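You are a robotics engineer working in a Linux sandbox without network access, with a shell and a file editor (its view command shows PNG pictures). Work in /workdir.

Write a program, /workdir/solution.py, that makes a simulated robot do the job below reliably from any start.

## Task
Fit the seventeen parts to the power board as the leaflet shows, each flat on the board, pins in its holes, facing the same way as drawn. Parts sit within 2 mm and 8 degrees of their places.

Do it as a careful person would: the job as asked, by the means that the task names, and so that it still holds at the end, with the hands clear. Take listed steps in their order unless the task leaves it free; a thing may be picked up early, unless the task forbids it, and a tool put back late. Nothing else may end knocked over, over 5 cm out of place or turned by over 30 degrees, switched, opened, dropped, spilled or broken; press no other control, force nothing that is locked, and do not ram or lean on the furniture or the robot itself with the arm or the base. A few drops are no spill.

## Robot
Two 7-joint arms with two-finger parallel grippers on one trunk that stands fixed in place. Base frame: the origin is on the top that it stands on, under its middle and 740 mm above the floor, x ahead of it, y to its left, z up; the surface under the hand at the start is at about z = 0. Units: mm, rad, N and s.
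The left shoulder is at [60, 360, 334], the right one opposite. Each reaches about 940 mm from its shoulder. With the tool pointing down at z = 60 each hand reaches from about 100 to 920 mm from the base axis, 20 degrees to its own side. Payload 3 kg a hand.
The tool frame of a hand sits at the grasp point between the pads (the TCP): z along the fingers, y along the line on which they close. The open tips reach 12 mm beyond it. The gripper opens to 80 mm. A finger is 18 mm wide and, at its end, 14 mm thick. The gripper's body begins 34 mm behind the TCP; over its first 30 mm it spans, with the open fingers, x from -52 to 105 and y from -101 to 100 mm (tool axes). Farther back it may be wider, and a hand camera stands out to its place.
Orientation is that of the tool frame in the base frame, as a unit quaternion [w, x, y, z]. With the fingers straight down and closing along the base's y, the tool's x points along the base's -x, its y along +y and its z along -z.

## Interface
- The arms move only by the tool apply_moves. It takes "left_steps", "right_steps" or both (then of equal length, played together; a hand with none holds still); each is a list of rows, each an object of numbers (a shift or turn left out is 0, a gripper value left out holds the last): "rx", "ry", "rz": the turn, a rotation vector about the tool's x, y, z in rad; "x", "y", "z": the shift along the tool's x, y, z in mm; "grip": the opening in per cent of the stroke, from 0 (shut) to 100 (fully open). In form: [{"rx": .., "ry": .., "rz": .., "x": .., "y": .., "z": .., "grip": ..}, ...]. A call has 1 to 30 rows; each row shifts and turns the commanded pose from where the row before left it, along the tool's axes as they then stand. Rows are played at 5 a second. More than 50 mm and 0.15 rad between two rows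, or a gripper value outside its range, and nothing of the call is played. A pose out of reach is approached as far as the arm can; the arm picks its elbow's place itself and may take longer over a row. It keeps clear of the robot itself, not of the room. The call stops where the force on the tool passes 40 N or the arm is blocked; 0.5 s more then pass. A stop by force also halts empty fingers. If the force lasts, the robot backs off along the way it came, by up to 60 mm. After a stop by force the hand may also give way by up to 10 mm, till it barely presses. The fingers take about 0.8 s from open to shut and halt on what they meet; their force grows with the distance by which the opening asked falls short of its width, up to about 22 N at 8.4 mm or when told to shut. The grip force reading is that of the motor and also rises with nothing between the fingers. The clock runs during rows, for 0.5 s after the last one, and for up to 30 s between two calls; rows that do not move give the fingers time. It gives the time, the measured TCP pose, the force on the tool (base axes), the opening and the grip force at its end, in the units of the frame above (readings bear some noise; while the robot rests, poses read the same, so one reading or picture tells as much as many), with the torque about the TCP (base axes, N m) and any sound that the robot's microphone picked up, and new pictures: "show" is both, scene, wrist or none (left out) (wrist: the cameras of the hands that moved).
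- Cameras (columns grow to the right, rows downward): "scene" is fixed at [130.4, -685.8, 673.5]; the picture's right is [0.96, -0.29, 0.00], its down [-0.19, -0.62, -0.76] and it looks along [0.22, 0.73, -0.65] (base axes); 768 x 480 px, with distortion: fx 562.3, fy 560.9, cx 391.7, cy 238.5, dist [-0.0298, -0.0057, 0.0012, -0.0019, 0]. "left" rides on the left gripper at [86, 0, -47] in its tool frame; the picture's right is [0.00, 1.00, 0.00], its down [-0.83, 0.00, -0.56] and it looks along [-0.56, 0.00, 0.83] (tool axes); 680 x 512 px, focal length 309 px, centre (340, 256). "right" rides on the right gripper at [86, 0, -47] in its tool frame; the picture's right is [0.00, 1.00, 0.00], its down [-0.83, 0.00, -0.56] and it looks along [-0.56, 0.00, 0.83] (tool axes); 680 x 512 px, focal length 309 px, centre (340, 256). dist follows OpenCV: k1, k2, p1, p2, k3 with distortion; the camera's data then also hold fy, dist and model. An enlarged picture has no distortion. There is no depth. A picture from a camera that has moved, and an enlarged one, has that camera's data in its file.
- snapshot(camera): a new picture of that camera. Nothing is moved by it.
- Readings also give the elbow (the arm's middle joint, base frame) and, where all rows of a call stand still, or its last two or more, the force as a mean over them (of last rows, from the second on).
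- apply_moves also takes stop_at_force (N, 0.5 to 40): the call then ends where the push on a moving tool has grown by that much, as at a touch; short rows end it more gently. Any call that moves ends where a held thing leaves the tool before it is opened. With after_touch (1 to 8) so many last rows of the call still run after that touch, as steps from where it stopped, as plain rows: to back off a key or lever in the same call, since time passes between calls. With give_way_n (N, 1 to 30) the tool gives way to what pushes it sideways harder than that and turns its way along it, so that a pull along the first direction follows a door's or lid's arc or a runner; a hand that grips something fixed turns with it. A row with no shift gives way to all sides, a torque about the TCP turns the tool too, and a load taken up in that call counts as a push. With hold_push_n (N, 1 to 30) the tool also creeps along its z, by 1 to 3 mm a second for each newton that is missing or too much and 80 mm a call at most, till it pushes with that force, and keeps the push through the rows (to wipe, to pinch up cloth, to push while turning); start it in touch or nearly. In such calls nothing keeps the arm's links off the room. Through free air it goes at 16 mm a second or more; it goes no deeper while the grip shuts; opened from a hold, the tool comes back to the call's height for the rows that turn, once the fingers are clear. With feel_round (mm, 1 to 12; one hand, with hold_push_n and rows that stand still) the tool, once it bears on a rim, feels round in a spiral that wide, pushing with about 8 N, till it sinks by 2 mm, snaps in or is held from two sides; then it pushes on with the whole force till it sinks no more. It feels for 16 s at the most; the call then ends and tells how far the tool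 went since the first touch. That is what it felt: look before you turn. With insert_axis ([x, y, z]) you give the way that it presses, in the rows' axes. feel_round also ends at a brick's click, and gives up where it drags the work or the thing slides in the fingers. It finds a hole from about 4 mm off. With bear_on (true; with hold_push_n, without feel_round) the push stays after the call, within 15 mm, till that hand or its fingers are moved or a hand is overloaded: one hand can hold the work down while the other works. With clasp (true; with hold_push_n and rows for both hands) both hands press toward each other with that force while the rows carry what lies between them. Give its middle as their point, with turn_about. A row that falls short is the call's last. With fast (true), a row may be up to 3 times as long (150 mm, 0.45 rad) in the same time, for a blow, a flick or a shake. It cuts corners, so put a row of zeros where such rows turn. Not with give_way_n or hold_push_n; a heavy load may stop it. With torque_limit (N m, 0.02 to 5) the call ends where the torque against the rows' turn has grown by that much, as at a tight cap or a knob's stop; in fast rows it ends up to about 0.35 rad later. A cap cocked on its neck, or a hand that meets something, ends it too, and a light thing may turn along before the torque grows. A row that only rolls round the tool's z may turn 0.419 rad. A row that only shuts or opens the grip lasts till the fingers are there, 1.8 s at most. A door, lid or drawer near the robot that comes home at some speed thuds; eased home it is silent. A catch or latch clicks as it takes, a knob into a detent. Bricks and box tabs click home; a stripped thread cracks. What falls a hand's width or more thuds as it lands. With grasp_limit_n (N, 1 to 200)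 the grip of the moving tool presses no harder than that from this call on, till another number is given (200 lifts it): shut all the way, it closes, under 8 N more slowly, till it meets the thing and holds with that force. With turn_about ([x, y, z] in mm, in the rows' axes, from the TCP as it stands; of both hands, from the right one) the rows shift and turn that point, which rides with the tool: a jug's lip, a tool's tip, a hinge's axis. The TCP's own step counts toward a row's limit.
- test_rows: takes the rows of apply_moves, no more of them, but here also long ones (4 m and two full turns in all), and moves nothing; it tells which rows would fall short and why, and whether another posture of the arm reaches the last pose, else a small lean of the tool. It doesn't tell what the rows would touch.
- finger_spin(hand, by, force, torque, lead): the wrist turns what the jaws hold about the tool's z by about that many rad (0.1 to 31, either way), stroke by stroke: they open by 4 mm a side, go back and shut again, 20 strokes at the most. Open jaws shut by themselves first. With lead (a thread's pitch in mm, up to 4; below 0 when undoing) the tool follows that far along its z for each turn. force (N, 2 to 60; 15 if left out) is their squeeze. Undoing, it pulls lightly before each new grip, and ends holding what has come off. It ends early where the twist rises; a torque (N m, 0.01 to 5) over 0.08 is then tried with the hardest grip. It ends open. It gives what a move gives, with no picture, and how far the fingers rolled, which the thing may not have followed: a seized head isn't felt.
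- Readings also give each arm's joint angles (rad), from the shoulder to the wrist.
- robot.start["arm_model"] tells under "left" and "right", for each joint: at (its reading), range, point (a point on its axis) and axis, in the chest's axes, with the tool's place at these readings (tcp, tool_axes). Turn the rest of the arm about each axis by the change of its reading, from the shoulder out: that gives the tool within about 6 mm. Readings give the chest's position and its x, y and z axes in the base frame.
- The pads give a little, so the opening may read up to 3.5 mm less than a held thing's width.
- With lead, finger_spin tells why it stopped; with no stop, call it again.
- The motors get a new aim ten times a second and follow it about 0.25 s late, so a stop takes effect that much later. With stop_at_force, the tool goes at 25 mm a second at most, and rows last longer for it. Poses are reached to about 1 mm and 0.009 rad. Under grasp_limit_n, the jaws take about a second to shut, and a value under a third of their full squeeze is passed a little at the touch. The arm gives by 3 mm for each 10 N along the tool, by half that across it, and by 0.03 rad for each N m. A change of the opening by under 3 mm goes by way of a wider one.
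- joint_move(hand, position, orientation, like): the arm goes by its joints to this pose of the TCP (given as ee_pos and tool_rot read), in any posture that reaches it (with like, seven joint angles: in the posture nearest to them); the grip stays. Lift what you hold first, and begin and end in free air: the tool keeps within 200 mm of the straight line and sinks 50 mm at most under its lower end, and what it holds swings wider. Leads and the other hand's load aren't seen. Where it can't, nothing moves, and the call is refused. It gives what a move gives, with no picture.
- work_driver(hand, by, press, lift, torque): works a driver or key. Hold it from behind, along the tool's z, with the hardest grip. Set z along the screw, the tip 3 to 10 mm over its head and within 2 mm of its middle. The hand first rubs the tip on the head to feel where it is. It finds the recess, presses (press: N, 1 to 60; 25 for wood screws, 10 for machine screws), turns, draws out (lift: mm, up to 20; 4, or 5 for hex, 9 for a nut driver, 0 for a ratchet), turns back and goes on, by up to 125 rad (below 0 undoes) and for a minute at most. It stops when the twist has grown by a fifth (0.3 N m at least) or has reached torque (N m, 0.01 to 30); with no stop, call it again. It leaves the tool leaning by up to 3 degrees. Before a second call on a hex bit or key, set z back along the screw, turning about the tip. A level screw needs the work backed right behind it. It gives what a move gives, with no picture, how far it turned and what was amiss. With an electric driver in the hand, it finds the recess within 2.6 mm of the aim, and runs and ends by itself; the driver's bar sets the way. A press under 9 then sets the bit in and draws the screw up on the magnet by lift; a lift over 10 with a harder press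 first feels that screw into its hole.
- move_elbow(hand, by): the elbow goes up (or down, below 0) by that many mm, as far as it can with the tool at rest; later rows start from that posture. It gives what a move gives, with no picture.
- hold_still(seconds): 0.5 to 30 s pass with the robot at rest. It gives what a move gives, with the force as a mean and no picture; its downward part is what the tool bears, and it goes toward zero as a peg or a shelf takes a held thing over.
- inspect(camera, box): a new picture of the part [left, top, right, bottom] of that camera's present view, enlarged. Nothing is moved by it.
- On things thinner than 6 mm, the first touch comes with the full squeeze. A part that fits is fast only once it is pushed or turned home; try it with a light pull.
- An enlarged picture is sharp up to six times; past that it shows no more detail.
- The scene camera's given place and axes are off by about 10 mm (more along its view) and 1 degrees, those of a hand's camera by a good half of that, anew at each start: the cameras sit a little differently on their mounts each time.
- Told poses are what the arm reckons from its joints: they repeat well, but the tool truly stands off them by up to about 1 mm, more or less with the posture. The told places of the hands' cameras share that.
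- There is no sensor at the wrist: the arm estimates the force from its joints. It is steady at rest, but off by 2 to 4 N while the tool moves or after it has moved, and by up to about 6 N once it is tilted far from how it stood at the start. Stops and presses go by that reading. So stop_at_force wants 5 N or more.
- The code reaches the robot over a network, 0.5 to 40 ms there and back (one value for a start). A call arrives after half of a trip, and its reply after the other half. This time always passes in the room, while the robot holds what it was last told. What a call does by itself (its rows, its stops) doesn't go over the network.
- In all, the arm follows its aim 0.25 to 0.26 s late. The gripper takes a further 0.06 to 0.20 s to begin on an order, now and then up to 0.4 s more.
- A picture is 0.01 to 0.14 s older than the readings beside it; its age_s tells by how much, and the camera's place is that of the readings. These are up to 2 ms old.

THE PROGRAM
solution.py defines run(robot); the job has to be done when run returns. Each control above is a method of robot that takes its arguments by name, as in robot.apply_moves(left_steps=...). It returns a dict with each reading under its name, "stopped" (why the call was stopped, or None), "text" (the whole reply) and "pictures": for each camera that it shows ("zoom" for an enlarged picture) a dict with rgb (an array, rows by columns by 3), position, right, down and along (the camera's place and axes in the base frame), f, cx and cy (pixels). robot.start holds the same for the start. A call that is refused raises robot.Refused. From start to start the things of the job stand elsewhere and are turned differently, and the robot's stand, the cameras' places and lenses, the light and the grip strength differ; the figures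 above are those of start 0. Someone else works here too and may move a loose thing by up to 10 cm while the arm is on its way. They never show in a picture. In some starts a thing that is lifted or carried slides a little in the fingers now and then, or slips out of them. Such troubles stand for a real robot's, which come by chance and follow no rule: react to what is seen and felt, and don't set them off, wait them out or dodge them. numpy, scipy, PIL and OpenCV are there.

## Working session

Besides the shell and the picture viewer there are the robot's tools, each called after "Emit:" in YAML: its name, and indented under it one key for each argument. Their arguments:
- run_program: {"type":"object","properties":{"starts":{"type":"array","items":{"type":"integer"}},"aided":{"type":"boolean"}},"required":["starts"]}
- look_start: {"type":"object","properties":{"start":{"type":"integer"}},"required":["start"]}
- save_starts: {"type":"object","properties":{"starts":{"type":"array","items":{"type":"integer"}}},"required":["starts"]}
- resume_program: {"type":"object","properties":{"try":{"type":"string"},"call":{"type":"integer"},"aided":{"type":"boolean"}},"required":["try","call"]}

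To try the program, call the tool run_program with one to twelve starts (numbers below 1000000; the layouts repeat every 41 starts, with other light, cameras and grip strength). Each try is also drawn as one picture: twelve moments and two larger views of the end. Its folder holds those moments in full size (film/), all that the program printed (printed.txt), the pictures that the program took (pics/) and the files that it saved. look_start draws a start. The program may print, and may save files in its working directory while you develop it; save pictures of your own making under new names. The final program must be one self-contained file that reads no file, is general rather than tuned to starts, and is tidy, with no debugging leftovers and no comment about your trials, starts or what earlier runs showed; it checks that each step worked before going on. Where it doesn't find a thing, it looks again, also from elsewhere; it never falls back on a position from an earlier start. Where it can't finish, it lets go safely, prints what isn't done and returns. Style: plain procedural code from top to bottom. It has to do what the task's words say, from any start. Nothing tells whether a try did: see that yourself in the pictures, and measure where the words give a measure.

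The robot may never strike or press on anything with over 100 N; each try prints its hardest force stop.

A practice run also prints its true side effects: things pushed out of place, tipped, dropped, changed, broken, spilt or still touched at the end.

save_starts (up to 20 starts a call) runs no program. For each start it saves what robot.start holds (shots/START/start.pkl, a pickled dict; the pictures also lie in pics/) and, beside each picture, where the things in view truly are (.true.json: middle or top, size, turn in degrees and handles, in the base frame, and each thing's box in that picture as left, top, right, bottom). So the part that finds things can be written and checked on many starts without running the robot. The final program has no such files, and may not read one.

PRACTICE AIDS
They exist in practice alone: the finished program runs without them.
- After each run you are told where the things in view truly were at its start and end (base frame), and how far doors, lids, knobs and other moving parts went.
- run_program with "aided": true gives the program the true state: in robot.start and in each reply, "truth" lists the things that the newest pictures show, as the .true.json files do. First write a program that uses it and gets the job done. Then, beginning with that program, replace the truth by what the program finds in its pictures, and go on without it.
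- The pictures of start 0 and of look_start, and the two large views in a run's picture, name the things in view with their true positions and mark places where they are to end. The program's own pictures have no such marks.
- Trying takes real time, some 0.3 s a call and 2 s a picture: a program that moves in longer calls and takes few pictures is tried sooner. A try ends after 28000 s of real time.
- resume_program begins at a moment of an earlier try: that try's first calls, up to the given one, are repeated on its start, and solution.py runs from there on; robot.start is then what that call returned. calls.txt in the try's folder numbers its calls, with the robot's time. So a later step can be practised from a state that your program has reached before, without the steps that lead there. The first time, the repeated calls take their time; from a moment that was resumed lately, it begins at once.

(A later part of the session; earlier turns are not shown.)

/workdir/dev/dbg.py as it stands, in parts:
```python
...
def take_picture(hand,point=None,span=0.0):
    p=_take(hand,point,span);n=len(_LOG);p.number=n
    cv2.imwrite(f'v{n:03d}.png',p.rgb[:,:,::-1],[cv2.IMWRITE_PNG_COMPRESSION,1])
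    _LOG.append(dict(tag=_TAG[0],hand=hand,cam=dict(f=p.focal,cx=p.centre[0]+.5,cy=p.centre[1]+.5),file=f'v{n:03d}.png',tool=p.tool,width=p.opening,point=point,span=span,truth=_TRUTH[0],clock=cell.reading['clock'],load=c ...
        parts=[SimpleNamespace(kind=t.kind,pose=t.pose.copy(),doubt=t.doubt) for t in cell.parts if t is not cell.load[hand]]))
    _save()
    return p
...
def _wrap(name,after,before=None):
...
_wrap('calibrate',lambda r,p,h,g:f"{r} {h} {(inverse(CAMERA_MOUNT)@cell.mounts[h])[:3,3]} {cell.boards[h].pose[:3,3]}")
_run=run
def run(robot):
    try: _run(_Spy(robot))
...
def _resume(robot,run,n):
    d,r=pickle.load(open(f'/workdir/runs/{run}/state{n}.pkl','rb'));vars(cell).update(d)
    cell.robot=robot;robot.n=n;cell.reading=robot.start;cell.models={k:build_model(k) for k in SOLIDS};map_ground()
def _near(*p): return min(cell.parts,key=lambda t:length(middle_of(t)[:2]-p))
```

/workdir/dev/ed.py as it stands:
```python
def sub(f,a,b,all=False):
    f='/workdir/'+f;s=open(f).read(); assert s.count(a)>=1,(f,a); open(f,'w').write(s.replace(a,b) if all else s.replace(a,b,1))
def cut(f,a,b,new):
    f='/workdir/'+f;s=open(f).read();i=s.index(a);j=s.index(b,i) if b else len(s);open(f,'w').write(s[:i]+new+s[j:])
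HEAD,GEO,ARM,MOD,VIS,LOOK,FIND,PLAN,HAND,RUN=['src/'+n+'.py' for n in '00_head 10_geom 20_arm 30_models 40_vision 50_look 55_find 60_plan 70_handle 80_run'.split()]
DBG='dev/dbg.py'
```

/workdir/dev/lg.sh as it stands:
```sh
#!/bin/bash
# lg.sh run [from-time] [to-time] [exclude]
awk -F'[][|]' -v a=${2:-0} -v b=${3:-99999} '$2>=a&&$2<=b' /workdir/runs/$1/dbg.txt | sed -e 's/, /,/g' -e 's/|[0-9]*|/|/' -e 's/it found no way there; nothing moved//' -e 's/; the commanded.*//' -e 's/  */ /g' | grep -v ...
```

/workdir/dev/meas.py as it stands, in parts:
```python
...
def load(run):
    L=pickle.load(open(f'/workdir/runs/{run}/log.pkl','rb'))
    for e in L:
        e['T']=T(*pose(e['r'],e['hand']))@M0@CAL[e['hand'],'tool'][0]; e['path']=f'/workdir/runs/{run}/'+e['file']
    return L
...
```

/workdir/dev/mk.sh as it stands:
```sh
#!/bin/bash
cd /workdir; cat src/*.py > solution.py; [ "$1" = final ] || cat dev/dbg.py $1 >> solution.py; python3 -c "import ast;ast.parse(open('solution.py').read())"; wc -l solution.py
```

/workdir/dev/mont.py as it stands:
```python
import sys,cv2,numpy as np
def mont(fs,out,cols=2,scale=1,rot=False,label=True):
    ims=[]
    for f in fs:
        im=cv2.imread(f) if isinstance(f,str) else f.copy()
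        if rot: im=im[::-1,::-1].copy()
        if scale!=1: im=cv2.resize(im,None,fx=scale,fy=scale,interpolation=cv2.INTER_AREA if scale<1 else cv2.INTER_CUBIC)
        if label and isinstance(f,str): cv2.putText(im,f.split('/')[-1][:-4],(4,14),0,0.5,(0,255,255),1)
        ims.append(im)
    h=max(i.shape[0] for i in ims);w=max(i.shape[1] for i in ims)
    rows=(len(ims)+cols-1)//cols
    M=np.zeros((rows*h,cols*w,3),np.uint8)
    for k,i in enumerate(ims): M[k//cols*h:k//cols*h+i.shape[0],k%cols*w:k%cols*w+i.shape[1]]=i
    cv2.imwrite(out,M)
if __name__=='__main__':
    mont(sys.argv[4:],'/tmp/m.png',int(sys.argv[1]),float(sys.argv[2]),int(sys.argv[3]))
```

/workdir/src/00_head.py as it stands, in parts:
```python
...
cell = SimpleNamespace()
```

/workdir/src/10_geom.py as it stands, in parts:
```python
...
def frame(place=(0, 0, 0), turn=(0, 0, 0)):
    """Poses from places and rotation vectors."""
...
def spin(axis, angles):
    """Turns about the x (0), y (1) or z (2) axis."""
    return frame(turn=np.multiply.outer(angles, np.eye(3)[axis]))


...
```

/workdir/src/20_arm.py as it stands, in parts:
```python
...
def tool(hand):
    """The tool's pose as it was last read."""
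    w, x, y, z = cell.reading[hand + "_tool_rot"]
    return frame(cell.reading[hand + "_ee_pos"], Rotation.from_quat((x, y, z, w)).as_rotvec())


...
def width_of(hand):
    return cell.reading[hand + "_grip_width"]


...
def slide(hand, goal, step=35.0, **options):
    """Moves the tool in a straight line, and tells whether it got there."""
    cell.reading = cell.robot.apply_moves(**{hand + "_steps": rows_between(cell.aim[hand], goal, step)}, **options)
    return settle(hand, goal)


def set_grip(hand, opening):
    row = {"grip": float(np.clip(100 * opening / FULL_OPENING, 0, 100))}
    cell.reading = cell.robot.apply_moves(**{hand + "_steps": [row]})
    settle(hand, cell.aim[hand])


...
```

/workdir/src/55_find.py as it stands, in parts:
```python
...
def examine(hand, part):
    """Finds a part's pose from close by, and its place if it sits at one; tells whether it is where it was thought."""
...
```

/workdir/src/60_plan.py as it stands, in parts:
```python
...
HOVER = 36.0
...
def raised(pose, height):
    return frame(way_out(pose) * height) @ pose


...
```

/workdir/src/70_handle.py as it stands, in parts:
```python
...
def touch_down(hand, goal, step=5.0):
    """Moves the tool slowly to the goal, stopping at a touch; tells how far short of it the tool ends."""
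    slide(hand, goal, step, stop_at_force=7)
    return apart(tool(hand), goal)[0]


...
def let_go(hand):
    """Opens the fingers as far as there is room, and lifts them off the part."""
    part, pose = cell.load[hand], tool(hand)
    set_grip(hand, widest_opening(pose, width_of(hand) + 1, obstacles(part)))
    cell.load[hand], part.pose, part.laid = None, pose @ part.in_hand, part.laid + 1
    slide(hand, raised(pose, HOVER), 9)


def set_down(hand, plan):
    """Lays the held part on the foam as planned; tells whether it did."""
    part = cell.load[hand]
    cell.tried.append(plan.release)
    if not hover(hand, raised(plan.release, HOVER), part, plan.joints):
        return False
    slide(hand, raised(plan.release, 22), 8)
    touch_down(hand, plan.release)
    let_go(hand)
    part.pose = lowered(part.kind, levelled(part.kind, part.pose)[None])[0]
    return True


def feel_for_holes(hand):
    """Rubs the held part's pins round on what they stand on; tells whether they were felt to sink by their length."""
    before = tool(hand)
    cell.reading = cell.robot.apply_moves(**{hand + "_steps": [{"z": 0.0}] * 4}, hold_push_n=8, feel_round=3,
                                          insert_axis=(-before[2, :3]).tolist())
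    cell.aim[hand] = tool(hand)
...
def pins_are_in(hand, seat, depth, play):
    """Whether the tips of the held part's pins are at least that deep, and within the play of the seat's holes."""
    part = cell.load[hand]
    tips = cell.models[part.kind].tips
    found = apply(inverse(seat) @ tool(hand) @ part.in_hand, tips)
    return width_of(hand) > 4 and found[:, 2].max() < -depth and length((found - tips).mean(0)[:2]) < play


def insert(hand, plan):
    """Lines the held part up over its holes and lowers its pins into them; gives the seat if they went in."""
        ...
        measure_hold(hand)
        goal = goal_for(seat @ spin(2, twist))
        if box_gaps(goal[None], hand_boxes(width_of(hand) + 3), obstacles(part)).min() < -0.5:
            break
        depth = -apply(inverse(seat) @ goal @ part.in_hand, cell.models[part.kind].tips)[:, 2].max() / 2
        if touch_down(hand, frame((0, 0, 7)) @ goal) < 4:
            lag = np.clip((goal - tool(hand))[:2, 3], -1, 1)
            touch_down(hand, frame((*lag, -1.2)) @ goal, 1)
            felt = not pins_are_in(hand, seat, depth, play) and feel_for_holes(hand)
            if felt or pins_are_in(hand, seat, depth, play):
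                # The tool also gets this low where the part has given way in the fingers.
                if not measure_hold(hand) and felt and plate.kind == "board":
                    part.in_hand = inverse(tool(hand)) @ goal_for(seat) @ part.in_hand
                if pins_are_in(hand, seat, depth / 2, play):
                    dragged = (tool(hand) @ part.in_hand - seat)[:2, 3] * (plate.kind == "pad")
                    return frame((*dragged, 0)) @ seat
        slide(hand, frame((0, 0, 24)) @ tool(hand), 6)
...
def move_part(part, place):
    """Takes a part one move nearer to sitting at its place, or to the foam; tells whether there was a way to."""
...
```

```bash
cd /workdir; dev/lg.sh 022_start1 380 470 "fit_holes|holes_seen" 150 | head -12; dev/lg.sh 022_start4 1595 1660 "fit_holes|holes_seen" 150 | head -12; dev/lg.sh 027_start20 234 300 "fit_holes|holes_seen" 170; dev/lg.sh 027_start20 380 610 "fit_holes|holes_seen" 170; dev/lg.sh 027_start15 130 295 "holes_seen" 230
```

```text
[384|80] pick_up True #276 lay2 c22.1 w22/22 t-15,-1>-15 q[0.69] w15.9
[384|81] measure_hold [] [0.1,-0.3,0.8,0.0,0.9,-0.0] ERR[1.1,-0.2,-0.3]t2y0
[384|81] plan_end lay2 c14.2 w16/16 t-16,-1>-16
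[384|81] low_way NONE
[384|81] REFUSED 288 joint_move left [-1.36,0.42,0.92,2.85,2.26,-0.47,0.86] [-0.73,-0.1,0.46,2.55,1.16,0.4,-0.42] [542.0,501.0,235.0]
[384|81] REFUSED 289 joint_move left [-1.36,0.42,0.92,2.85,2.26,-0.47,0.86] [-1.05,0.16,0.69,2.7,1.71,-0.03,0.22] [383.0,555.0,92.0]
[384|81] set_down False termin[162,467,6]t89y23
[384|82] measure_hold [] [-0.2,-0.0,0.1,0.0,0.2,-0.0] ERR[0.9,-0.3,-0.4]t2y0
[384|82] plan_end lay2 c14.2 w16/16 t-16,-1>-16
[384|82] low_way NONE
[384|82] find_way NONE left [-1.36,0.42,0.92,2.85,2.26,-0.47,0.86] [1.73,0.7,-1.39,2.86,0.99,0.76,1.95] [173.2 469.2 57.8] [335.6 386.4 72.4]
[384|82] set_down False termin[162,467,6]t89y23
[1598|291] pick_up True #1129 lay2 c22.0 w37/37 t-35,1>15 q[0.47] w30.8
[1598|292] measure_hold [] [0.4,0.1,-0.0,0.2,-49.1,0.3] ERR[0.9,-1.4,-1.2]t1y-0
[1598|292] plan_end lay2 c14.3 w31/31 t14,1>-26
[1598|292] low_way NONE
[1598|292] find_way NONE right [0.43,-0.04,0.99,2.96,-0.11,0.8,-3.21] [0.47,0.73,0.71,1.98,0.0,0.55,-1.55] [ 106.1 -174.8 71.9] [268.1 225.3 87. ]
[1598|292] set_down False can ca[102,-176,11]t91y-88
[1598|293] measure_hold [] [-0.2,-0.0,0.1,0.1,-0.2,-0.1] ERR[0.9,-1.7,-0.2]t1y-0
[1598|293] plan_end lay2 c14.3 w31/31 t15,1>-26
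[1598|293] low_way NONE
[1598|293] find_way NONE right [0.43,-0.04,0.99,2.96,-0.11,0.8,-3.21] [1.46,0.48,-0.3,2.22,-0.9,0.2,1.59] [ 106.1 -174.8 71.9] [273.2 184.4 86.9]
[1598|293] set_down False can ca[102,-176,11]t91y-88
[1598|294] measure_hold [] [-0.0,-0.0,0.0,-0.0,-0.2,0.1] ERR[0.9,-1.7,-0.2]t1y-0
[234|49] is_seated True [0.69,0.67] ERR[0.8,0.8,0.5]t0y2
[234|49] fill ==== True ('buzzer',58,0)
[234|49] -- move 177 white [305,-532,11]t15y52
[246|52] examine True r white [305,-532,12]t13y52 q0.58 l42 moved [1.0,2.0] ERR[1.3,0.5,0.4]t0y-0
[261|53] pick_up True #186 BOARD c7.9 w10/22 t-0,0>-0 l0 q[0.37] w9.2
[261|54] measure_hold [] [-0.4,-0.4,-0.4,-0.1,1.8,0.0] ERR[0.3,2.0,0.2]t-2y-1
[261|54] plan_end BOARD c2.2 w10/10 t-1,13>-2 l0
[261|54] low_way NONE
[269|54] REFUSED 203 joint_move right [-0.49,-0.09,0.36,2.43,1.2,0.56,-0.46] [-1.08,0.26,0.83,2.7,2.4,-0.33,-1.13] [287.0,-478.0,75.0]
[273|56] measure_hold [] [-0.1,-0.0,-0.0,-0.1,1.3,0.1] ERR[-0.6,0.8,0.9]t-2y0
[275|56] touch_down [ 0.4 -0.1 3.5] F[0.5,0.8,2.7] stop
[276|56] touch_down [ 0.8 -0.3 11.7] F[1.2,0.6,3.6] stop
[281|56] feel_for_holes [-2.9 0.5 0. ] F[0.3,1.3,1.7] the force on the tool passed its limit 
[291|58] look_again [ 284. -478. 6.] 17 new ['white [287,-474,31]t2y91']
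[291|58] insert FAILED
[291|58] -- move 219 white [287,-474,31]t2y91
[297|60] examine True r white [286,-474,31]t1y90 q0.70 l37 moved [1.0,3.0] ERR[0.2,1.2,0.4]t1y-0
[297|60] fill ==== True ('white socket',95,-29)
[297|60] -- move 225 red so[418,-663,5]t90y86
[380|78] is_seated True [0.7,0.69] ERR[-0.5,-0.9,0.8]t0y0
[380|78] fill ==== True ('terminal block',-92,-52)
[380|78] -- move 303 termin[408,-257,7]t91y180
[391|81] examine True r termin[408,-257,7]t91y180 q0.75 l61 moved [0.0,1.0] ERR[0.4,0.4,0.1]t1y-0
[402|82] pick_up True #312 lay2 c17.9 w22/22 t8,1>8 q[0.67] w20.8
[402|83] measure_hold [] [-0.3,-0.3,-0.4,0.1,0.0,-0.1] ERR[0.6,-0.0,0.8]t1y-0
[402|83] plan_end lay2 c14.2 w21/21 t8,1>8
[412|83] set_down True termin[374,-73,24]t90y-93
[412|83] -- move 330 termin[374,-73,24]t90y-93
[424|86] examine True r termin[374,-73,25]t91y-92 q0.73 l54 moved [1.0,1.0] ERR[-0.1,0.8,-0.0]t1y1
[438|87] pick_up True #339 PAD c12.7 w23/23 t57,-0>-31 l3 q[0.84] w22.0
[438|88] measure_hold [] [0.1,-0.3,0.1,-0.0,0.1,-0.0] ERR[0.2,0.2,0.2]t1y-0
[438|88] plan_end PAD c9.6 w22/22 t57,-0>-31 l3
[442|88] STOPPED 354 joint_move stopped (right hand): the held thing left the tool
[443|88] insert FAILED
[530|114] survey 17 missing [] weak [('heat s[397,-490,36]t87y-16',0.26)]
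[530|114] look_again [414. -30. 9.] 17 new ['film c[321,-730,29]t2y-162','transf[190,-281,13]t90y88','film c[412,-560,8]t90y-130','can ca[382,-750,11]t89y-1','can ca[182,
[530|114] -- move 438 termin[300,-12,7]t89y135
[569|117] examine True r termin[299,-12,7]t90y135 q0.78 l41 moved [1.0,1.0] ERR[-0.8,-0.4,-0.2]t-0y1
[586|118] pick_up True #448 BOARD c9.3 w23/23 t-33,1>47 l-9 q[0.65] w22.0
[586|119] measure_hold [] [-0.3,-0.5,-0.6,0.1,0.3,-0.0] ERR[-1.9,-0.3,0.7]t-1y1
[586|119] plan_end BOARD c5.1 w22/22 t-34,1>50 l-6
[597|121] measure_hold [] [0.6,0.0,1.3,-0.0,-0.7,-0.0] ERR[-0.2,0.1,-0.3]t1y-1
[601|121] touch_down [ 0.2 -0.5 0.7] F[1.3,1.4,2.4] 
[601|122] measure_hold [] [0.2,0.1,-0.0,0.0,-0.1,-0.0] ERR[0.2,0.1,0.2]t-0y0
[606|122] press_home [ 2.2 0.1 -1.3] F[2.0,2.8,-0.3] w22.0
[609|123] is_seated True [0.65,0.68] ERR[0.4,0.3,0.8]t0y0
[609|123] fill ==== True ('terminal block',-16,-52)
[609|123] -- move 480 termin[160,-183,6]t89y90
[133|33] survey 17 missing [] weak []
[133|33] -- move 114 can ca[156,-461,34]t2y46
[172|36] examine True r can ca[156,-462,34]t2y42 q0.61 l51 moved [0.0,4.0] ERR[-0.2,0.3,-0.0]t1y-0
[185|38] pried lift 9.5 a31
[191|38] SHORT 133 right [5.11,0.01] [ 151.8 -471.5 37.7] [-2.17,0.82,0.87,2.64,2.61,-0.56,0.2] []
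[192|38] SHORT 134 right [5.25,0.01] [ 152.6 -473.5 54.3] [-2.19,0.81,0.89,2.65,2.63,-0.57,0.19] []
[194|39] pick_up True #123 lay2 c27.5 w22/22 t-21,1>48 q[0.29] w21.1
[194|40] measure_hold [] [-0.2,-0.0,0.2,0.0,-0.0,-0.0] ERR[-0.9,0.2,-0.0]t0y-0
[194|40] plan_end PAD c11.3 w22/22 t-21,1>-23 l0
[194|40] low_way NONE
[194|40] REFUSED 138 joint_move right [-1.54,0.42,0.86,2.78,2.6,-0.52,0.71] [-1.29,-0.02,0.43,2.46,1.3,0.47,1.1] [414.0,-751.0,233.0]
[208|41] fit_holes 4 [-0.4 -4.3 0.1]
[208|42] measure_hold [] [-0.0,0.1,0.3,-0.0,-0.1,0.0] ERR[-1.6,-0.4,0.0]t-1y-1
[212|42] touch_down [-1.6 0.1 6. ] F[-0.4,0.1,2.5] stop
[229|42] feel_for_holes [-1.2 -2.3 -4.6] F[0.0,6.6,9.2] 
[229|43] measure_hold [] [-0.0,-0.1,0.2,0.0,-0.1,-0.0] ERR[-0.9,-0.9,-0.2]t0y-1
[233|44] is_seated True [0.7,0.04] ERR[-0.8,-0.9,-0.2]t0y-1
[233|44] -- move 154 buzzer[231,-491,24]t1y165
[245|47] examine True r buzzer[231,-495,24]t1y165 q0.87 l16 moved [5.0,1.0] ERR[0.2,-0.3,-0.3]t1y37
[260|49] pried lift 11.1 a31
[260|49] STOPPED 176 apply_moves stopped in row 30 (right hand): the force on the tool passed its limit at 41 N (the readings are from after the stop)
[268|49] SHORT 177 right [12.0,0.0] [ 223.5 -500.4 51.9] [0.89,1.45,-1.22,3.05,2.04,2.0,-3.62] []
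[269|50] pick_up True #165 BOARD c14.5 w17/17 t-23,-1>-23 l0 q[0.49] w15.6
[269|51] measure_hold [] [0.5,0.1,0.6,14.4,-0.9,36.2] ERR[-0.2,-0.3,0.3]t-3y-8
[269|51] plan_end BOARD c4.1 w16/16 t-21,-1>-21 l0
[269|51] low_way NONE
[271|51] REFUSED 182 joint_move right [0.78,1.3,-1.94,2.38,1.09,2.01,-3.26] [2.04,0.61,-1.45,2.94,0.77,0.66,1.93] [314.0,-339.0,77.0]
[280|52] fit_holes 25 [-0.2 -0.5 0. ]
[280|53] measure_hold [] [-0.1,-0.1,3.7,-3.2,-1.2,-8.4] ERR[-1.1,-1.4,0.2]t-2y-0
[285|53] touch_down [-0.6 0.3 1.2] F[-0.7,0.5,2.5] stop
[285|54] measure_hold [] [0.0,0.2,-0.0,-2.0,-0.5,-5.6] ERR[-0.3,-0.9,-0.2]t-1y6
[287|54] press_home [ 0. -0.1 0. ] F[-1.0,0.8,2.8] w15.4
[290|55] is_seated True [0.75,0.74] ERR[-0.3,-0.7,-0.2]t0y0
[290|55] fill ==== True ('buzzer',58,0)
[290|55] -- move 195 white [429,-266,6]t103y-170
```

```bash
cd /workdir; cat > /tmp/e.py <<'EOF'
exec(open('/workdir/dev/ed.py').read())
sub(HAND,'''    touch_down(hand, plan.release)
    let_go(hand)
    part.pose''','''    touch_down(hand, plan.release)
    let_go(hand)
    # A pin that a finger bore on may stick in its pad; the part is stripped off by opening while it is pressed down.
    for _ in range(3 * (abs(part.in_hand[1, 2]) > 0.5)):
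        set_grip(hand, 0)
        if width_of(hand) < 4:
            break
        cell.load[hand] = part
        slide(hand, frame((0, 0, -8)) @ plan.release, 4, stop_at_force=12)
        let_go(hand)
    part.pose''')
sub(HAND,'felt = not pins_are_in(hand, seat, depth, play) and feel_for_holes(hand)','felt = width_of(hand) > 4 and not pins_are_in(hand, seat, depth, play) and feel_for_holes(hand)')
sub(DBG,"_run=run\n","_wrap('let_go',lambda r,p,h:'AGAIN' if _TAG[0]=='set_down' and p==_LG[0] else _LG.__setitem__(0,p),lambda h:len(_LOG));_LG=[0]\n_run=run\n")
EOF
python3 /tmp/e.py; grep -n "" runs/027_start22/calls.txt | sed -n 404,408p | cut -c1-200
cat > /tmp/x.py <<'EOF'
_LIMIT[0]=2600
def _run(robot):
    _resume(robot,'027_start22',406)
    t=_near(453,0);move_part(t,("terminal block", -92, -52));take_picture('left');examine('left',t)
EOF
dev/mk.sh /tmp/x.py
```

```text
404:404 487.3 s joint_move
405:405 488.3 s hold_still
406:406 488.4 s inspect
407:407 495.1 s joint_move
408:408 496.1 s hold_still
2231 solution.py
```

Emit:
resume_program:
  try: "027_start22"
  call: 406
  aided: true

```text
start 22: the program ran to its end; ended at 535 s after 40 calls; force stops 0; side effects: none; picture: runs/028_start22/film.png
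truly, at the start (base frame, mm): heat sink middle [234.0, 213.0, 19.0], turned -23.0 degrees; heat sink middle [394.0, 282.0, 12.0], turned -81.0 degrees; transformer middle [174.0, 185.0, 18.0], turned 42.0 degrees; striped relay middle [198.0, 116.0, 11.0], turned 32.0 degrees; striped relay middle [415.0, 109.0, 11.0], turned 45.0 degrees; striped relay middle [424.0, 54.0, 11.0], turned -157.0 degrees; terminal block middle [475.0, 349.0, 7.0], turned 120.0 degrees; terminal block middle [382.0, 367.0, 7.0], turned 102.0 degrees; terminal block middle [404.0, 242.0, 7.0], turned 93.0 degrees; can capacitor middle [421.0, -329.0, 11.0], turned -61.0 degrees; can capacitor middle [212.0, -96.0, 11.0], turned -90.0 degrees; ring choke middle [179.0, -246.0, 15.0], turned -172.0 degrees; film capacitor middle [207.0, -263.0, 6.0], turned -170.0 degrees; film capacitor middle [410.0, -127.0, 6.0], turned -93.0 degrees; round buzzer middle [247.0, -138.0, 8.0], turned -178.0 degrees; wide white socket middle [449.0, -225.0, 9.0], turned 139.0 degrees
truly, at the end (base frame, mm): heat sink middle [394.0, 282.0, 12.0], turned -81.0 degrees; terminal block middle [475.0, 349.0, 7.0], turned 120.0 degrees; terminal block middle [382.0, 367.0, 7.0], turned 102.0 degrees; terminal block middle [351.0, -213.0, 30.0], turned -11.0 degrees; can capacitor middle [421.0, -329.0, 11.0], turned -61.0 degrees; can capacitor middle [212.0, -96.0, 11.0], turned -90.0 degrees; ring choke middle [179.0, -246.0, 15.0], turned -172.0 degrees; film capacitor middle [207.0, -263.0, 6.0], turned -170.0 degrees; film capacitor middle [410.0, -127.0, 6.0], turned -93.0 degrees; round buzzer middle [315.0, -38.0, 28.0], turned 90.0 degrees; wide white socket middle [286.0, -75.0, 28.0],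 turned 90.0 degrees; small red socket middle [257.0, -75.0, 28.0], turned -90.0 degrees; pink kitting pad middle [312.0, -254.0, 9.0], turned -91.0 degrees; leaflet middle [592.0, 46.0, 133.0], turned -100.0 degrees
535 9 9
```

```bash
cd /workdir; cat runs/028_start22/dbg.txt | cut -c1-170
```

```text
[488|1|0] -- move 406 termin[453, 0, 12]t90y24
[500|5|2] examine True l termin[453, 0, 12]t90y12 q0.69 l29 moved [1.0, 1.0] ERR[-0.1, 0.2, -0.4]t0y-179
[511|6|3] pick_up True #413 lay2 c19.6 w22/22 t9,-0>7 q[0.7] w16.2
[511|6|4] measure_hold [] [-0.4, 0.2, 0.3, -0.0, -0.8, 0.0] ERR[-0.5, -0.6, -1.0]t0y-28
[511|6|4] plan_end lay2 c14.5 w17/17 t10,0>8
[522|6|4] set_down True termin[353, -215, 29]t90y-26
[535|9|9] examine True l termin[353, -214, 30]t90y-171 q0.62 l21 moved [1.0, 0.0] ERR[-0.1, -0.3, -0.3]t0y-160
```

```bash
cd /workdir; cat > /tmp/x.py <<'EOF'
_LIMIT[0]=2600
def _run(robot):
    _resume(robot,'027_start22',432)
    part=_near(353,-215);hand='left';release=raised(tool(hand),-HOVER)
    for _ in range(3):
        set_grip(hand, 0);print(width_of(hand))
        if width_of(hand) < 4:
            break
        cell.load[hand] = part
        slide(hand, frame((0, 0, -8)) @ release, 4, stop_at_force=12);print((tool(hand)-release)[:3,3],cell.reading['left_contact_force'])
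        let_go(hand)
    examine(hand,part)
EOF
dev/mk.sh /tmp/x.py
```

```text
2239 solution.py
```

Emit:
resume_program:
  try: "027_start22"
  call: 432
  aided: true

```text
start 22: the program ran to its end; ended at 639 s after 101 calls; force stops 0; side effects: pw terminal2 is still touched; picture: runs/029_start22/film.png
truly, at the start (base frame, mm): heat sink middle [234.0, 213.0, 19.0], turned -23.0 degrees; heat sink middle [394.0, 282.0, 12.0], turned -81.0 degrees; transformer middle [174.0, 185.0, 18.0], turned 42.0 degrees; striped relay middle [198.0, 116.0, 11.0], turned 32.0 degrees; striped relay middle [415.0, 109.0, 11.0], turned 45.0 degrees; striped relay middle [424.0, 54.0, 11.0], turned -157.0 degrees; terminal block middle [475.0, 349.0, 7.0], turned 120.0 degrees; terminal block middle [382.0, 367.0, 7.0], turned 102.0 degrees; terminal block middle [404.0, 242.0, 7.0], turned 93.0 degrees; can capacitor middle [421.0, -329.0, 11.0], turned -61.0 degrees; can capacitor middle [212.0, -96.0, 11.0], turned -90.0 degrees; ring choke middle [179.0, -246.0, 15.0], turned -172.0 degrees; film capacitor middle [207.0, -263.0, 6.0], turned -170.0 degrees; film capacitor middle [410.0, -127.0, 6.0], turned -93.0 degrees; round buzzer middle [247.0, -138.0, 8.0], turned -178.0 degrees; wide white socket middle [449.0, -225.0, 9.0], turned 139.0 degrees
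truly, at the end (base frame, mm): heat sink middle [234.0, 213.0, 19.0], turned -23.0 degrees; heat sink middle [394.0, 282.0, 12.0], turned -81.0 degrees; transformer middle [174.0, 185.0, 18.0], turned 42.0 degrees; striped relay middle [198.0, 116.0, 11.0], turned 32.0 degrees; striped relay middle [415.0, 109.0, 11.0], turned 45.0 degrees; striped relay middle [424.0, 54.0, 11.0], turned -157.0 degrees; terminal block middle [475.0, 349.0, 7.0], turned 120.0 degrees; terminal block middle [445.0, -264.0, 209.0], turned -40.0 degrees; can capacitor middle [421.0, -329.0, 11.0], turned -61.0 degrees; can capacitor middle [212.0, -96.0, 11.0], turned -90.0 degrees; ring choke middle [179.0, -246.0, 15.0], turned -172.0 degrees; film capacitor middle [207.0, -263.0, 6.0], turned -170.0 degrees; film capacitor middle [410.0, -127.0, 6.0], turned -93.0 degrees; round buzzer middle [315.0, -38.0, 28.0], turned 90.0 degrees; wide white socket middle [286.0, -75.0, 28.0], turned 90.0 degrees; small red socket middle [257.0, -75.0, 28.0], turned -90.0 degrees
16.4
[-0.   0.1 -0.4] [-2.9, -0.4, -0.3]
16.7
[ 0.9  0.8 -0.5] [-1.5, 0.3, 0.9]
16.5
[ 0.1 -0.7 -0.5] [-1.3, -1.3, 0.3]
639 45 28
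```

```bash
cd /workdir; cat > /tmp/x.py <<'EOF'
_LIMIT[0]=2600
def _run(robot):
    _resume(robot,'027_start22',432)
    part=_near(353,-215);hand='left';release=raised(tool(hand),-HOVER)
    for _ in range(3):
        set_grip(hand, 0);print(width_of(hand))
        if width_of(hand) < 4:
            examine(hand,part)
            break
        cell.load[hand] = part
        touch_down(hand, frame((0, 0, -8)) @ release)
        slide(hand, frame((0, 0, -4)) @ tool(hand), 1);print((tool(hand)-release)[:3,3],cell.reading['left_contact_force'])
        let_go(hand);take_picture(hand)
EOF
dev/mk.sh /tmp/x.py
```

```text
2240 solution.py
```

Emit:
resume_program:
  try: "027_start22"
  call: 432
  aided: true

```text
start 22: the program ran to its end; ended at 548 s after 18 calls; force stops 0; side effects: pw terminal2 is still touched; picture: runs/030_start22/film.png
truly, at the start (base frame, mm): heat sink middle [234.0, 213.0, 19.0], turned -23.0 degrees; heat sink middle [394.0, 282.0, 12.0], turned -81.0 degrees; transformer middle [174.0, 185.0, 18.0], turned 42.0 degrees; striped relay middle [198.0, 116.0, 11.0], turned 32.0 degrees; striped relay middle [415.0, 109.0, 11.0], turned 45.0 degrees; striped relay middle [424.0, 54.0, 11.0], turned -157.0 degrees; terminal block middle [475.0, 349.0, 7.0], turned 120.0 degrees; terminal block middle [382.0, 367.0, 7.0], turned 102.0 degrees; terminal block middle [404.0, 242.0, 7.0], turned 93.0 degrees; can capacitor middle [421.0, -329.0, 11.0], turned -61.0 degrees; can capacitor middle [212.0, -96.0, 11.0], turned -90.0 degrees; ring choke middle [179.0, -246.0, 15.0], turned -172.0 degrees; film capacitor middle [207.0, -263.0, 6.0], turned -170.0 degrees; film capacitor middle [410.0, -127.0, 6.0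], turned -93.0 degrees; round buzzer middle [247.0, -138.0, 8.0], turned -178.0 degrees; wide white socket middle [449.0, -225.0, 9.0], turned 139.0 degrees
truly, at the end (base frame, mm): heat sink middle [234.0, 213.0, 19.0], turned -23.0 degrees; heat sink middle [394.0, 282.0, 12.0], turned -81.0 degrees; striped relay middle [424.0, 54.0, 11.0], turned -157.0 degrees; terminal block middle [475.0, 349.0, 7.0], turned 120.0 degrees; terminal block middle [382.0, 367.0, 7.0], turned 102.0 degrees; terminal block middle [344.0, -209.0, 66.0], turned -123.0 degrees; can capacitor middle [421.0, -329.0, 11.0], turned -61.0 degrees; can capacitor middle [212.0, -96.0, 11.0], turned -90.0 degrees; ring choke middle [179.0, -246.0, 15.0], turned -172.0 degrees; film capacitor middle [207.0, -263.0, 6.0], turned -170.0 degrees; film capacitor middle [410.0, -127.0, 6.0], turned -93.0 degrees; pink kitting pad middle [312.0, -254.0, 9.0], turned -91.0 degrees; leaflet middle [592.0, 46.0, 133.0], turned -100.0 degrees
16.4
[-0.  -0.1 -0.6] [-4.0, 3.5, 8.1]
16.7
[ 0.7 -0.1 -0.6] [-4.1, 3.3, 8.9]
16.5
[-0.1 -0.5 -0.6] [-3.7, 2.2, 8.1]
548 1 3
```

```bash
cd /workdir; python3 - <<'EOF'
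import cv2,numpy as np
ims=[cv2.imread(f'runs/030_start22/v00{i}.png')[280:512,220:460][::-1,::-1] for i in range(3)]
a=np.hstack([cv2.resize(i,None,fx=1.8,fy=1.8,interpolation=cv2.INTER_CUBIC) for i in ims])
b=cv2.imread('runs/027_start22/v129.png')[::-1,::-1];c=cv2.imread('runs/027_start22/v097.png')[::-1,::-1]
b=np.hstack([b,c])[:400,:a.shape[1]]
cv2.imwrite('/tmp/m.png',np.vstack([a,b]))
EOF
```

```text
(no output)
```

View /tmp/m.png

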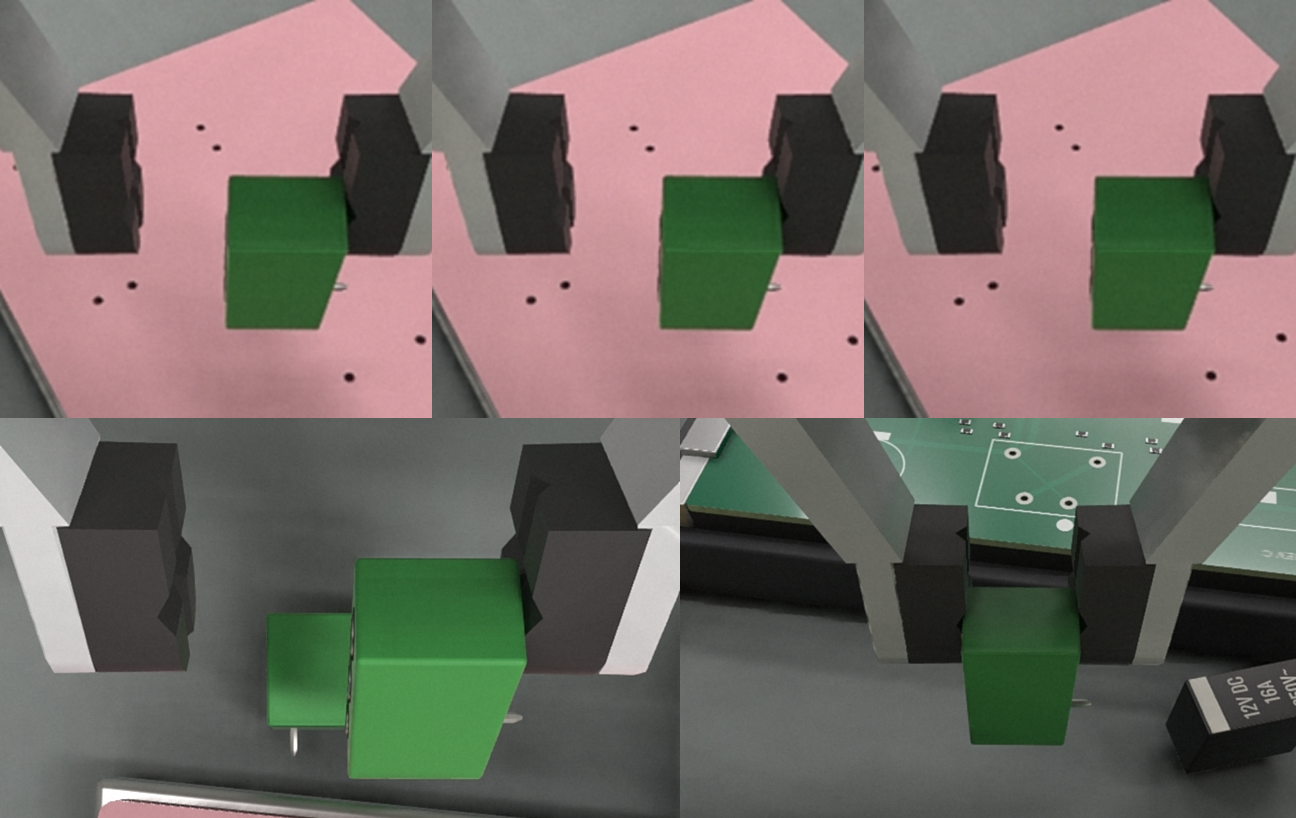

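```bash
cd /workdir; cat > /tmp/x.py <<'EOF'
_LIMIT[0]=2600
def _run(robot):
    _resume(robot,'027_start22',432)
    part=_near(353,-215);hand='left';release=raised(tool(hand),-HOVER)
    print(part.in_hand)
    for cant,deep in ((0,7),(0.25,4),(0.25,7)):
        set_grip(hand, 55)
        goal=release@spin(0,cant*np.sign(part.in_hand[1,2]))
        slide(hand, frame((0,0,20))@goal)
        touch_down(hand, frame((0, 0, -8)) @ goal);print((tool(hand)-release)[:3,3])
        slide(hand, frame((0, 0, -deep)) @ tool(hand), 1);print((tool(hand)-release)[:3,3],cell.reading['left_contact_force'])
        take_picture(hand)
        slide(hand, raised(release,HOVER));take_picture(hand)
        set_grip(hand, 0);print(width_of(hand))
        if width_of(hand) < 4:
            break
EOF
dev/mk.sh /tmp/x.py
```

```text
2243 solution.py
```

Emit:
resume_program:
  try: "027_start22"
  call: 432

```text
start 22: the program ran to its end; ended at 549 s after 24 calls; force stops 0; side effects: pw terminal2 is still touched; picture: runs/031_start22/film.png
truly, at the start (base frame, mm): heat sink middle [234.0, 213.0, 19.0], turned -23.0 degrees; heat sink middle [394.0, 282.0, 12.0], turned -81.0 degrees; transformer middle [174.0, 185.0, 18.0], turned 42.0 degrees; striped relay middle [198.0, 116.0, 11.0], turned 32.0 degrees; striped relay middle [415.0, 109.0, 11.0], turned 45.0 degrees; striped relay middle [424.0, 54.0, 11.0], turned -157.0 degrees; terminal block middle [475.0, 349.0, 7.0], turned 120.0 degrees; terminal block middle [382.0, 367.0, 7.0], turned 102.0 degrees; terminal block middle [404.0, 242.0, 7.0], turned 93.0 degrees; can capacitor middle [421.0, -329.0, 11.0], turned -61.0 degrees; can capacitor middle [212.0, -96.0, 11.0], turned -90.0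 degrees; ring choke middle [179.0, -246.0, 15.0], turned -172.0 degrees; film capacitor middle [207.0, -263.0, 6.0], turned -170.0 degrees; film capacitor middle [410.0, -127.0, 6.0], turned -93.0 degrees; round buzzer middle [247.0, -138.0, 8.0], turned -178.0 degrees; wide white socket middle [449.0, -225.0, 9.0], turned 139.0 degrees
truly, at the end (base frame, mm): heat sink middle [234.0, 213.0, 19.0], turned -23.0 degrees; heat sink middle [394.0, 282.0, 12.0], turned -81.0 degrees; striped relay middle [424.0, 54.0, 11.0], turned -157.0 degrees; terminal block middle [475.0, 349.0, 7.0], turned 120.0 degrees; terminal block middle [382.0, 367.0, 7.0], turned 102.0 degrees; terminal block middle [351.0, -212.0, 61.0], turned -129.0 degrees; can capacitor middle [421.0, -329.0, 11.0], turned -61.0 degrees; can capacitor middle [212.0, -96.0, 11.0], turned -90.0 degrees; ring choke middle [179.0, -246.0, 15.0], turned -172.0 degrees; film capacitor middle [207.0, -263.0, 6.0], turned -170.0 degrees; film capacitor middle [410.0, -127.0, 6.0], turned -93.0 degrees; pink kitting pad middle [312.0, -254.0, 9.0], turned -91.0 degrees; leaflet middle [592.0, 46.0, 133.0], turned -100.0 degrees
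[[-0.2  1.  -0.   5. ]
 [-0.   0.   1.  -8.2]
 [ 1.   0.2  0.  14.1]
 [ 0.   0.   0.   1. ]]
[-0.4  0.2 -1.1]
[-0.4 -1.1 -1.7] [-5.1, 2.9, 10.9]
16.4
[ 0.2 -0.2 -0.7]
[ 0.4 -0.4 -1.4] [-3.9, 3.0, 8.5]
16.7
[ 0.2 -0.2 -1.4]
[ 0.7 -0.5 -2.1] [-2.6, 5.3, 12.7]
16.5
549 1 6
```

```bash
cd /workdir; cat > /tmp/v.py <<'EOF'
import cv2,numpy as np,glob,sys
sys.path.insert(0,'dev')
from mont import mont
ims=[cv2.resize(cv2.imread(f)[300:512,200:480][::-1,::-1],None,fx=1.3,fy=1.3) for f in sorted(glob.glob(sorted(glob.glob('runs/0*'))[-1]+'/v0*.png'))]
while len(ims)%3: ims.append(ims[0]*0)
cv2.imwrite('/tmp/m.png',np.vstack([np.hstack(ims[i:i+3]) for i in range(0,len(ims),3)]))
EOF
python3 /tmp/v.py
```

```text
(no output)
```

View /tmp/m.png

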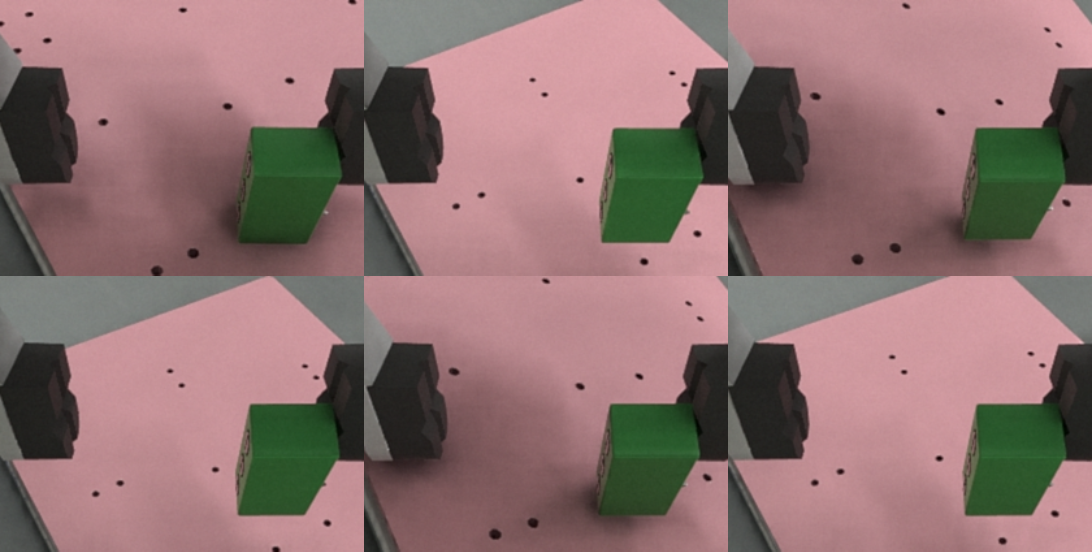

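```bash
cd /workdir; cat > /tmp/x.py <<'EOF'
_LIMIT[0]=2600
def _run(robot):
    _resume(robot,'027_start22',432)
    part=_near(353,-215);hand='left';release=raised(tool(hand),-HOVER)
    for tilt,deep in ((0.6,8),(-0.6,8),(0,14)):
        set_grip(hand, 55)
        goal=release@spin(1,tilt)
        slide(hand, frame((0,0,20))@goal)
        touch_down(hand, frame((0, 0, -18)) @ goal);print((tool(hand)-release)[:3,3])
        slide(hand, frame((0, 0, -deep)) @ tool(hand), 1);print((tool(hand)-release)[:3,3],cell.reading['left_contact_force'])
        take_picture(hand)
        slide(hand, raised(release,HOVER));take_picture(hand)
        set_grip(hand, 0);print(width_of(hand))
        if width_of(hand) < 4:
            break
EOF
dev/mk.sh /tmp/x.py
```

```text
2242 solution.py
```

Emit:
resume_program:
  try: "027_start22"
  call: 432

```text
start 22: the program ran to its end; ended at 555 s after 24 calls; force stops 0; side effects: pw terminal2 is still touched; picture: runs/032_start22/film.png
truly, at the start (base frame, mm): heat sink middle [234.0, 213.0, 19.0], turned -23.0 degrees; heat sink middle [394.0, 282.0, 12.0], turned -81.0 degrees; transformer middle [174.0, 185.0, 18.0], turned 42.0 degrees; striped relay middle [198.0, 116.0, 11.0], turned 32.0 degrees; striped relay middle [415.0, 109.0, 11.0], turned 45.0 degrees; striped relay middle [424.0, 54.0, 11.0], turned -157.0 degrees; terminal block middle [475.0, 349.0, 7.0], turned 120.0 degrees; terminal block middle [382.0, 367.0, 7.0], turned 102.0 degrees; terminal block middle [404.0, 242.0, 7.0], turned 93.0 degrees; can capacitor middle [421.0, -329.0, 11.0], turned -61.0 degrees; can capacitor middle [212.0, -96.0, 11.0], turned -90.0 degrees; ring choke middle [179.0, -246.0, 15.0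], turned -172.0 degrees; film capacitor middle [207.0, -263.0, 6.0], turned -170.0 degrees; film capacitor middle [410.0, -127.0, 6.0], turned -93.0 degrees; round buzzer middle [247.0, -138.0, 8.0], turned -178.0 degrees; wide white socket middle [449.0, -225.0, 9.0], turned 139.0 degrees
truly, at the end (base frame, mm): heat sink middle [394.0, 282.0, 12.0], turned -81.0 degrees; terminal block middle [475.0, 349.0, 7.0], turned 120.0 degrees; terminal block middle [382.0, 367.0, 7.0], turned 102.0 degrees; terminal block middle [357.0, -204.0, 69.0], turned 58.0 degrees; can capacitor middle [421.0, -329.0, 11.0], turned -61.0 degrees; can capacitor middle [212.0, -96.0, 11.0], turned -90.0 degrees; ring choke middle [179.0, -246.0, 15.0], turned -172.0 degrees; film capacitor middle [207.0, -263.0, 6.0], turned -170.0 degrees; film capacitor middle [410.0, -127.0, 6.0], turned -93.0 degrees; pink kitting pad middle [312.0, -254.0, 9.0], turned -91.0 degrees; leaflet middle [592.0, 46.0, 133.0], turned -100.0 degrees
[-0.1 -0.2 -6.5]
[-1.3 -2.3 -8.3] [-7.0, -4.6, 10.9]
16.7
[0.6 0.3 3.1]
[ 0.4 -0.4  2.6] [-1.8, -1.1, 13.0]
16.5
[-0.1  0.2 -0.7]
[ -1.   -1.9 -10.9] [-4.2, -1.5, 7.1]
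16.7
555 1 6
```

```bash
cd /workdir; python3 /tmp/v.py
```

```text
(no output)
```

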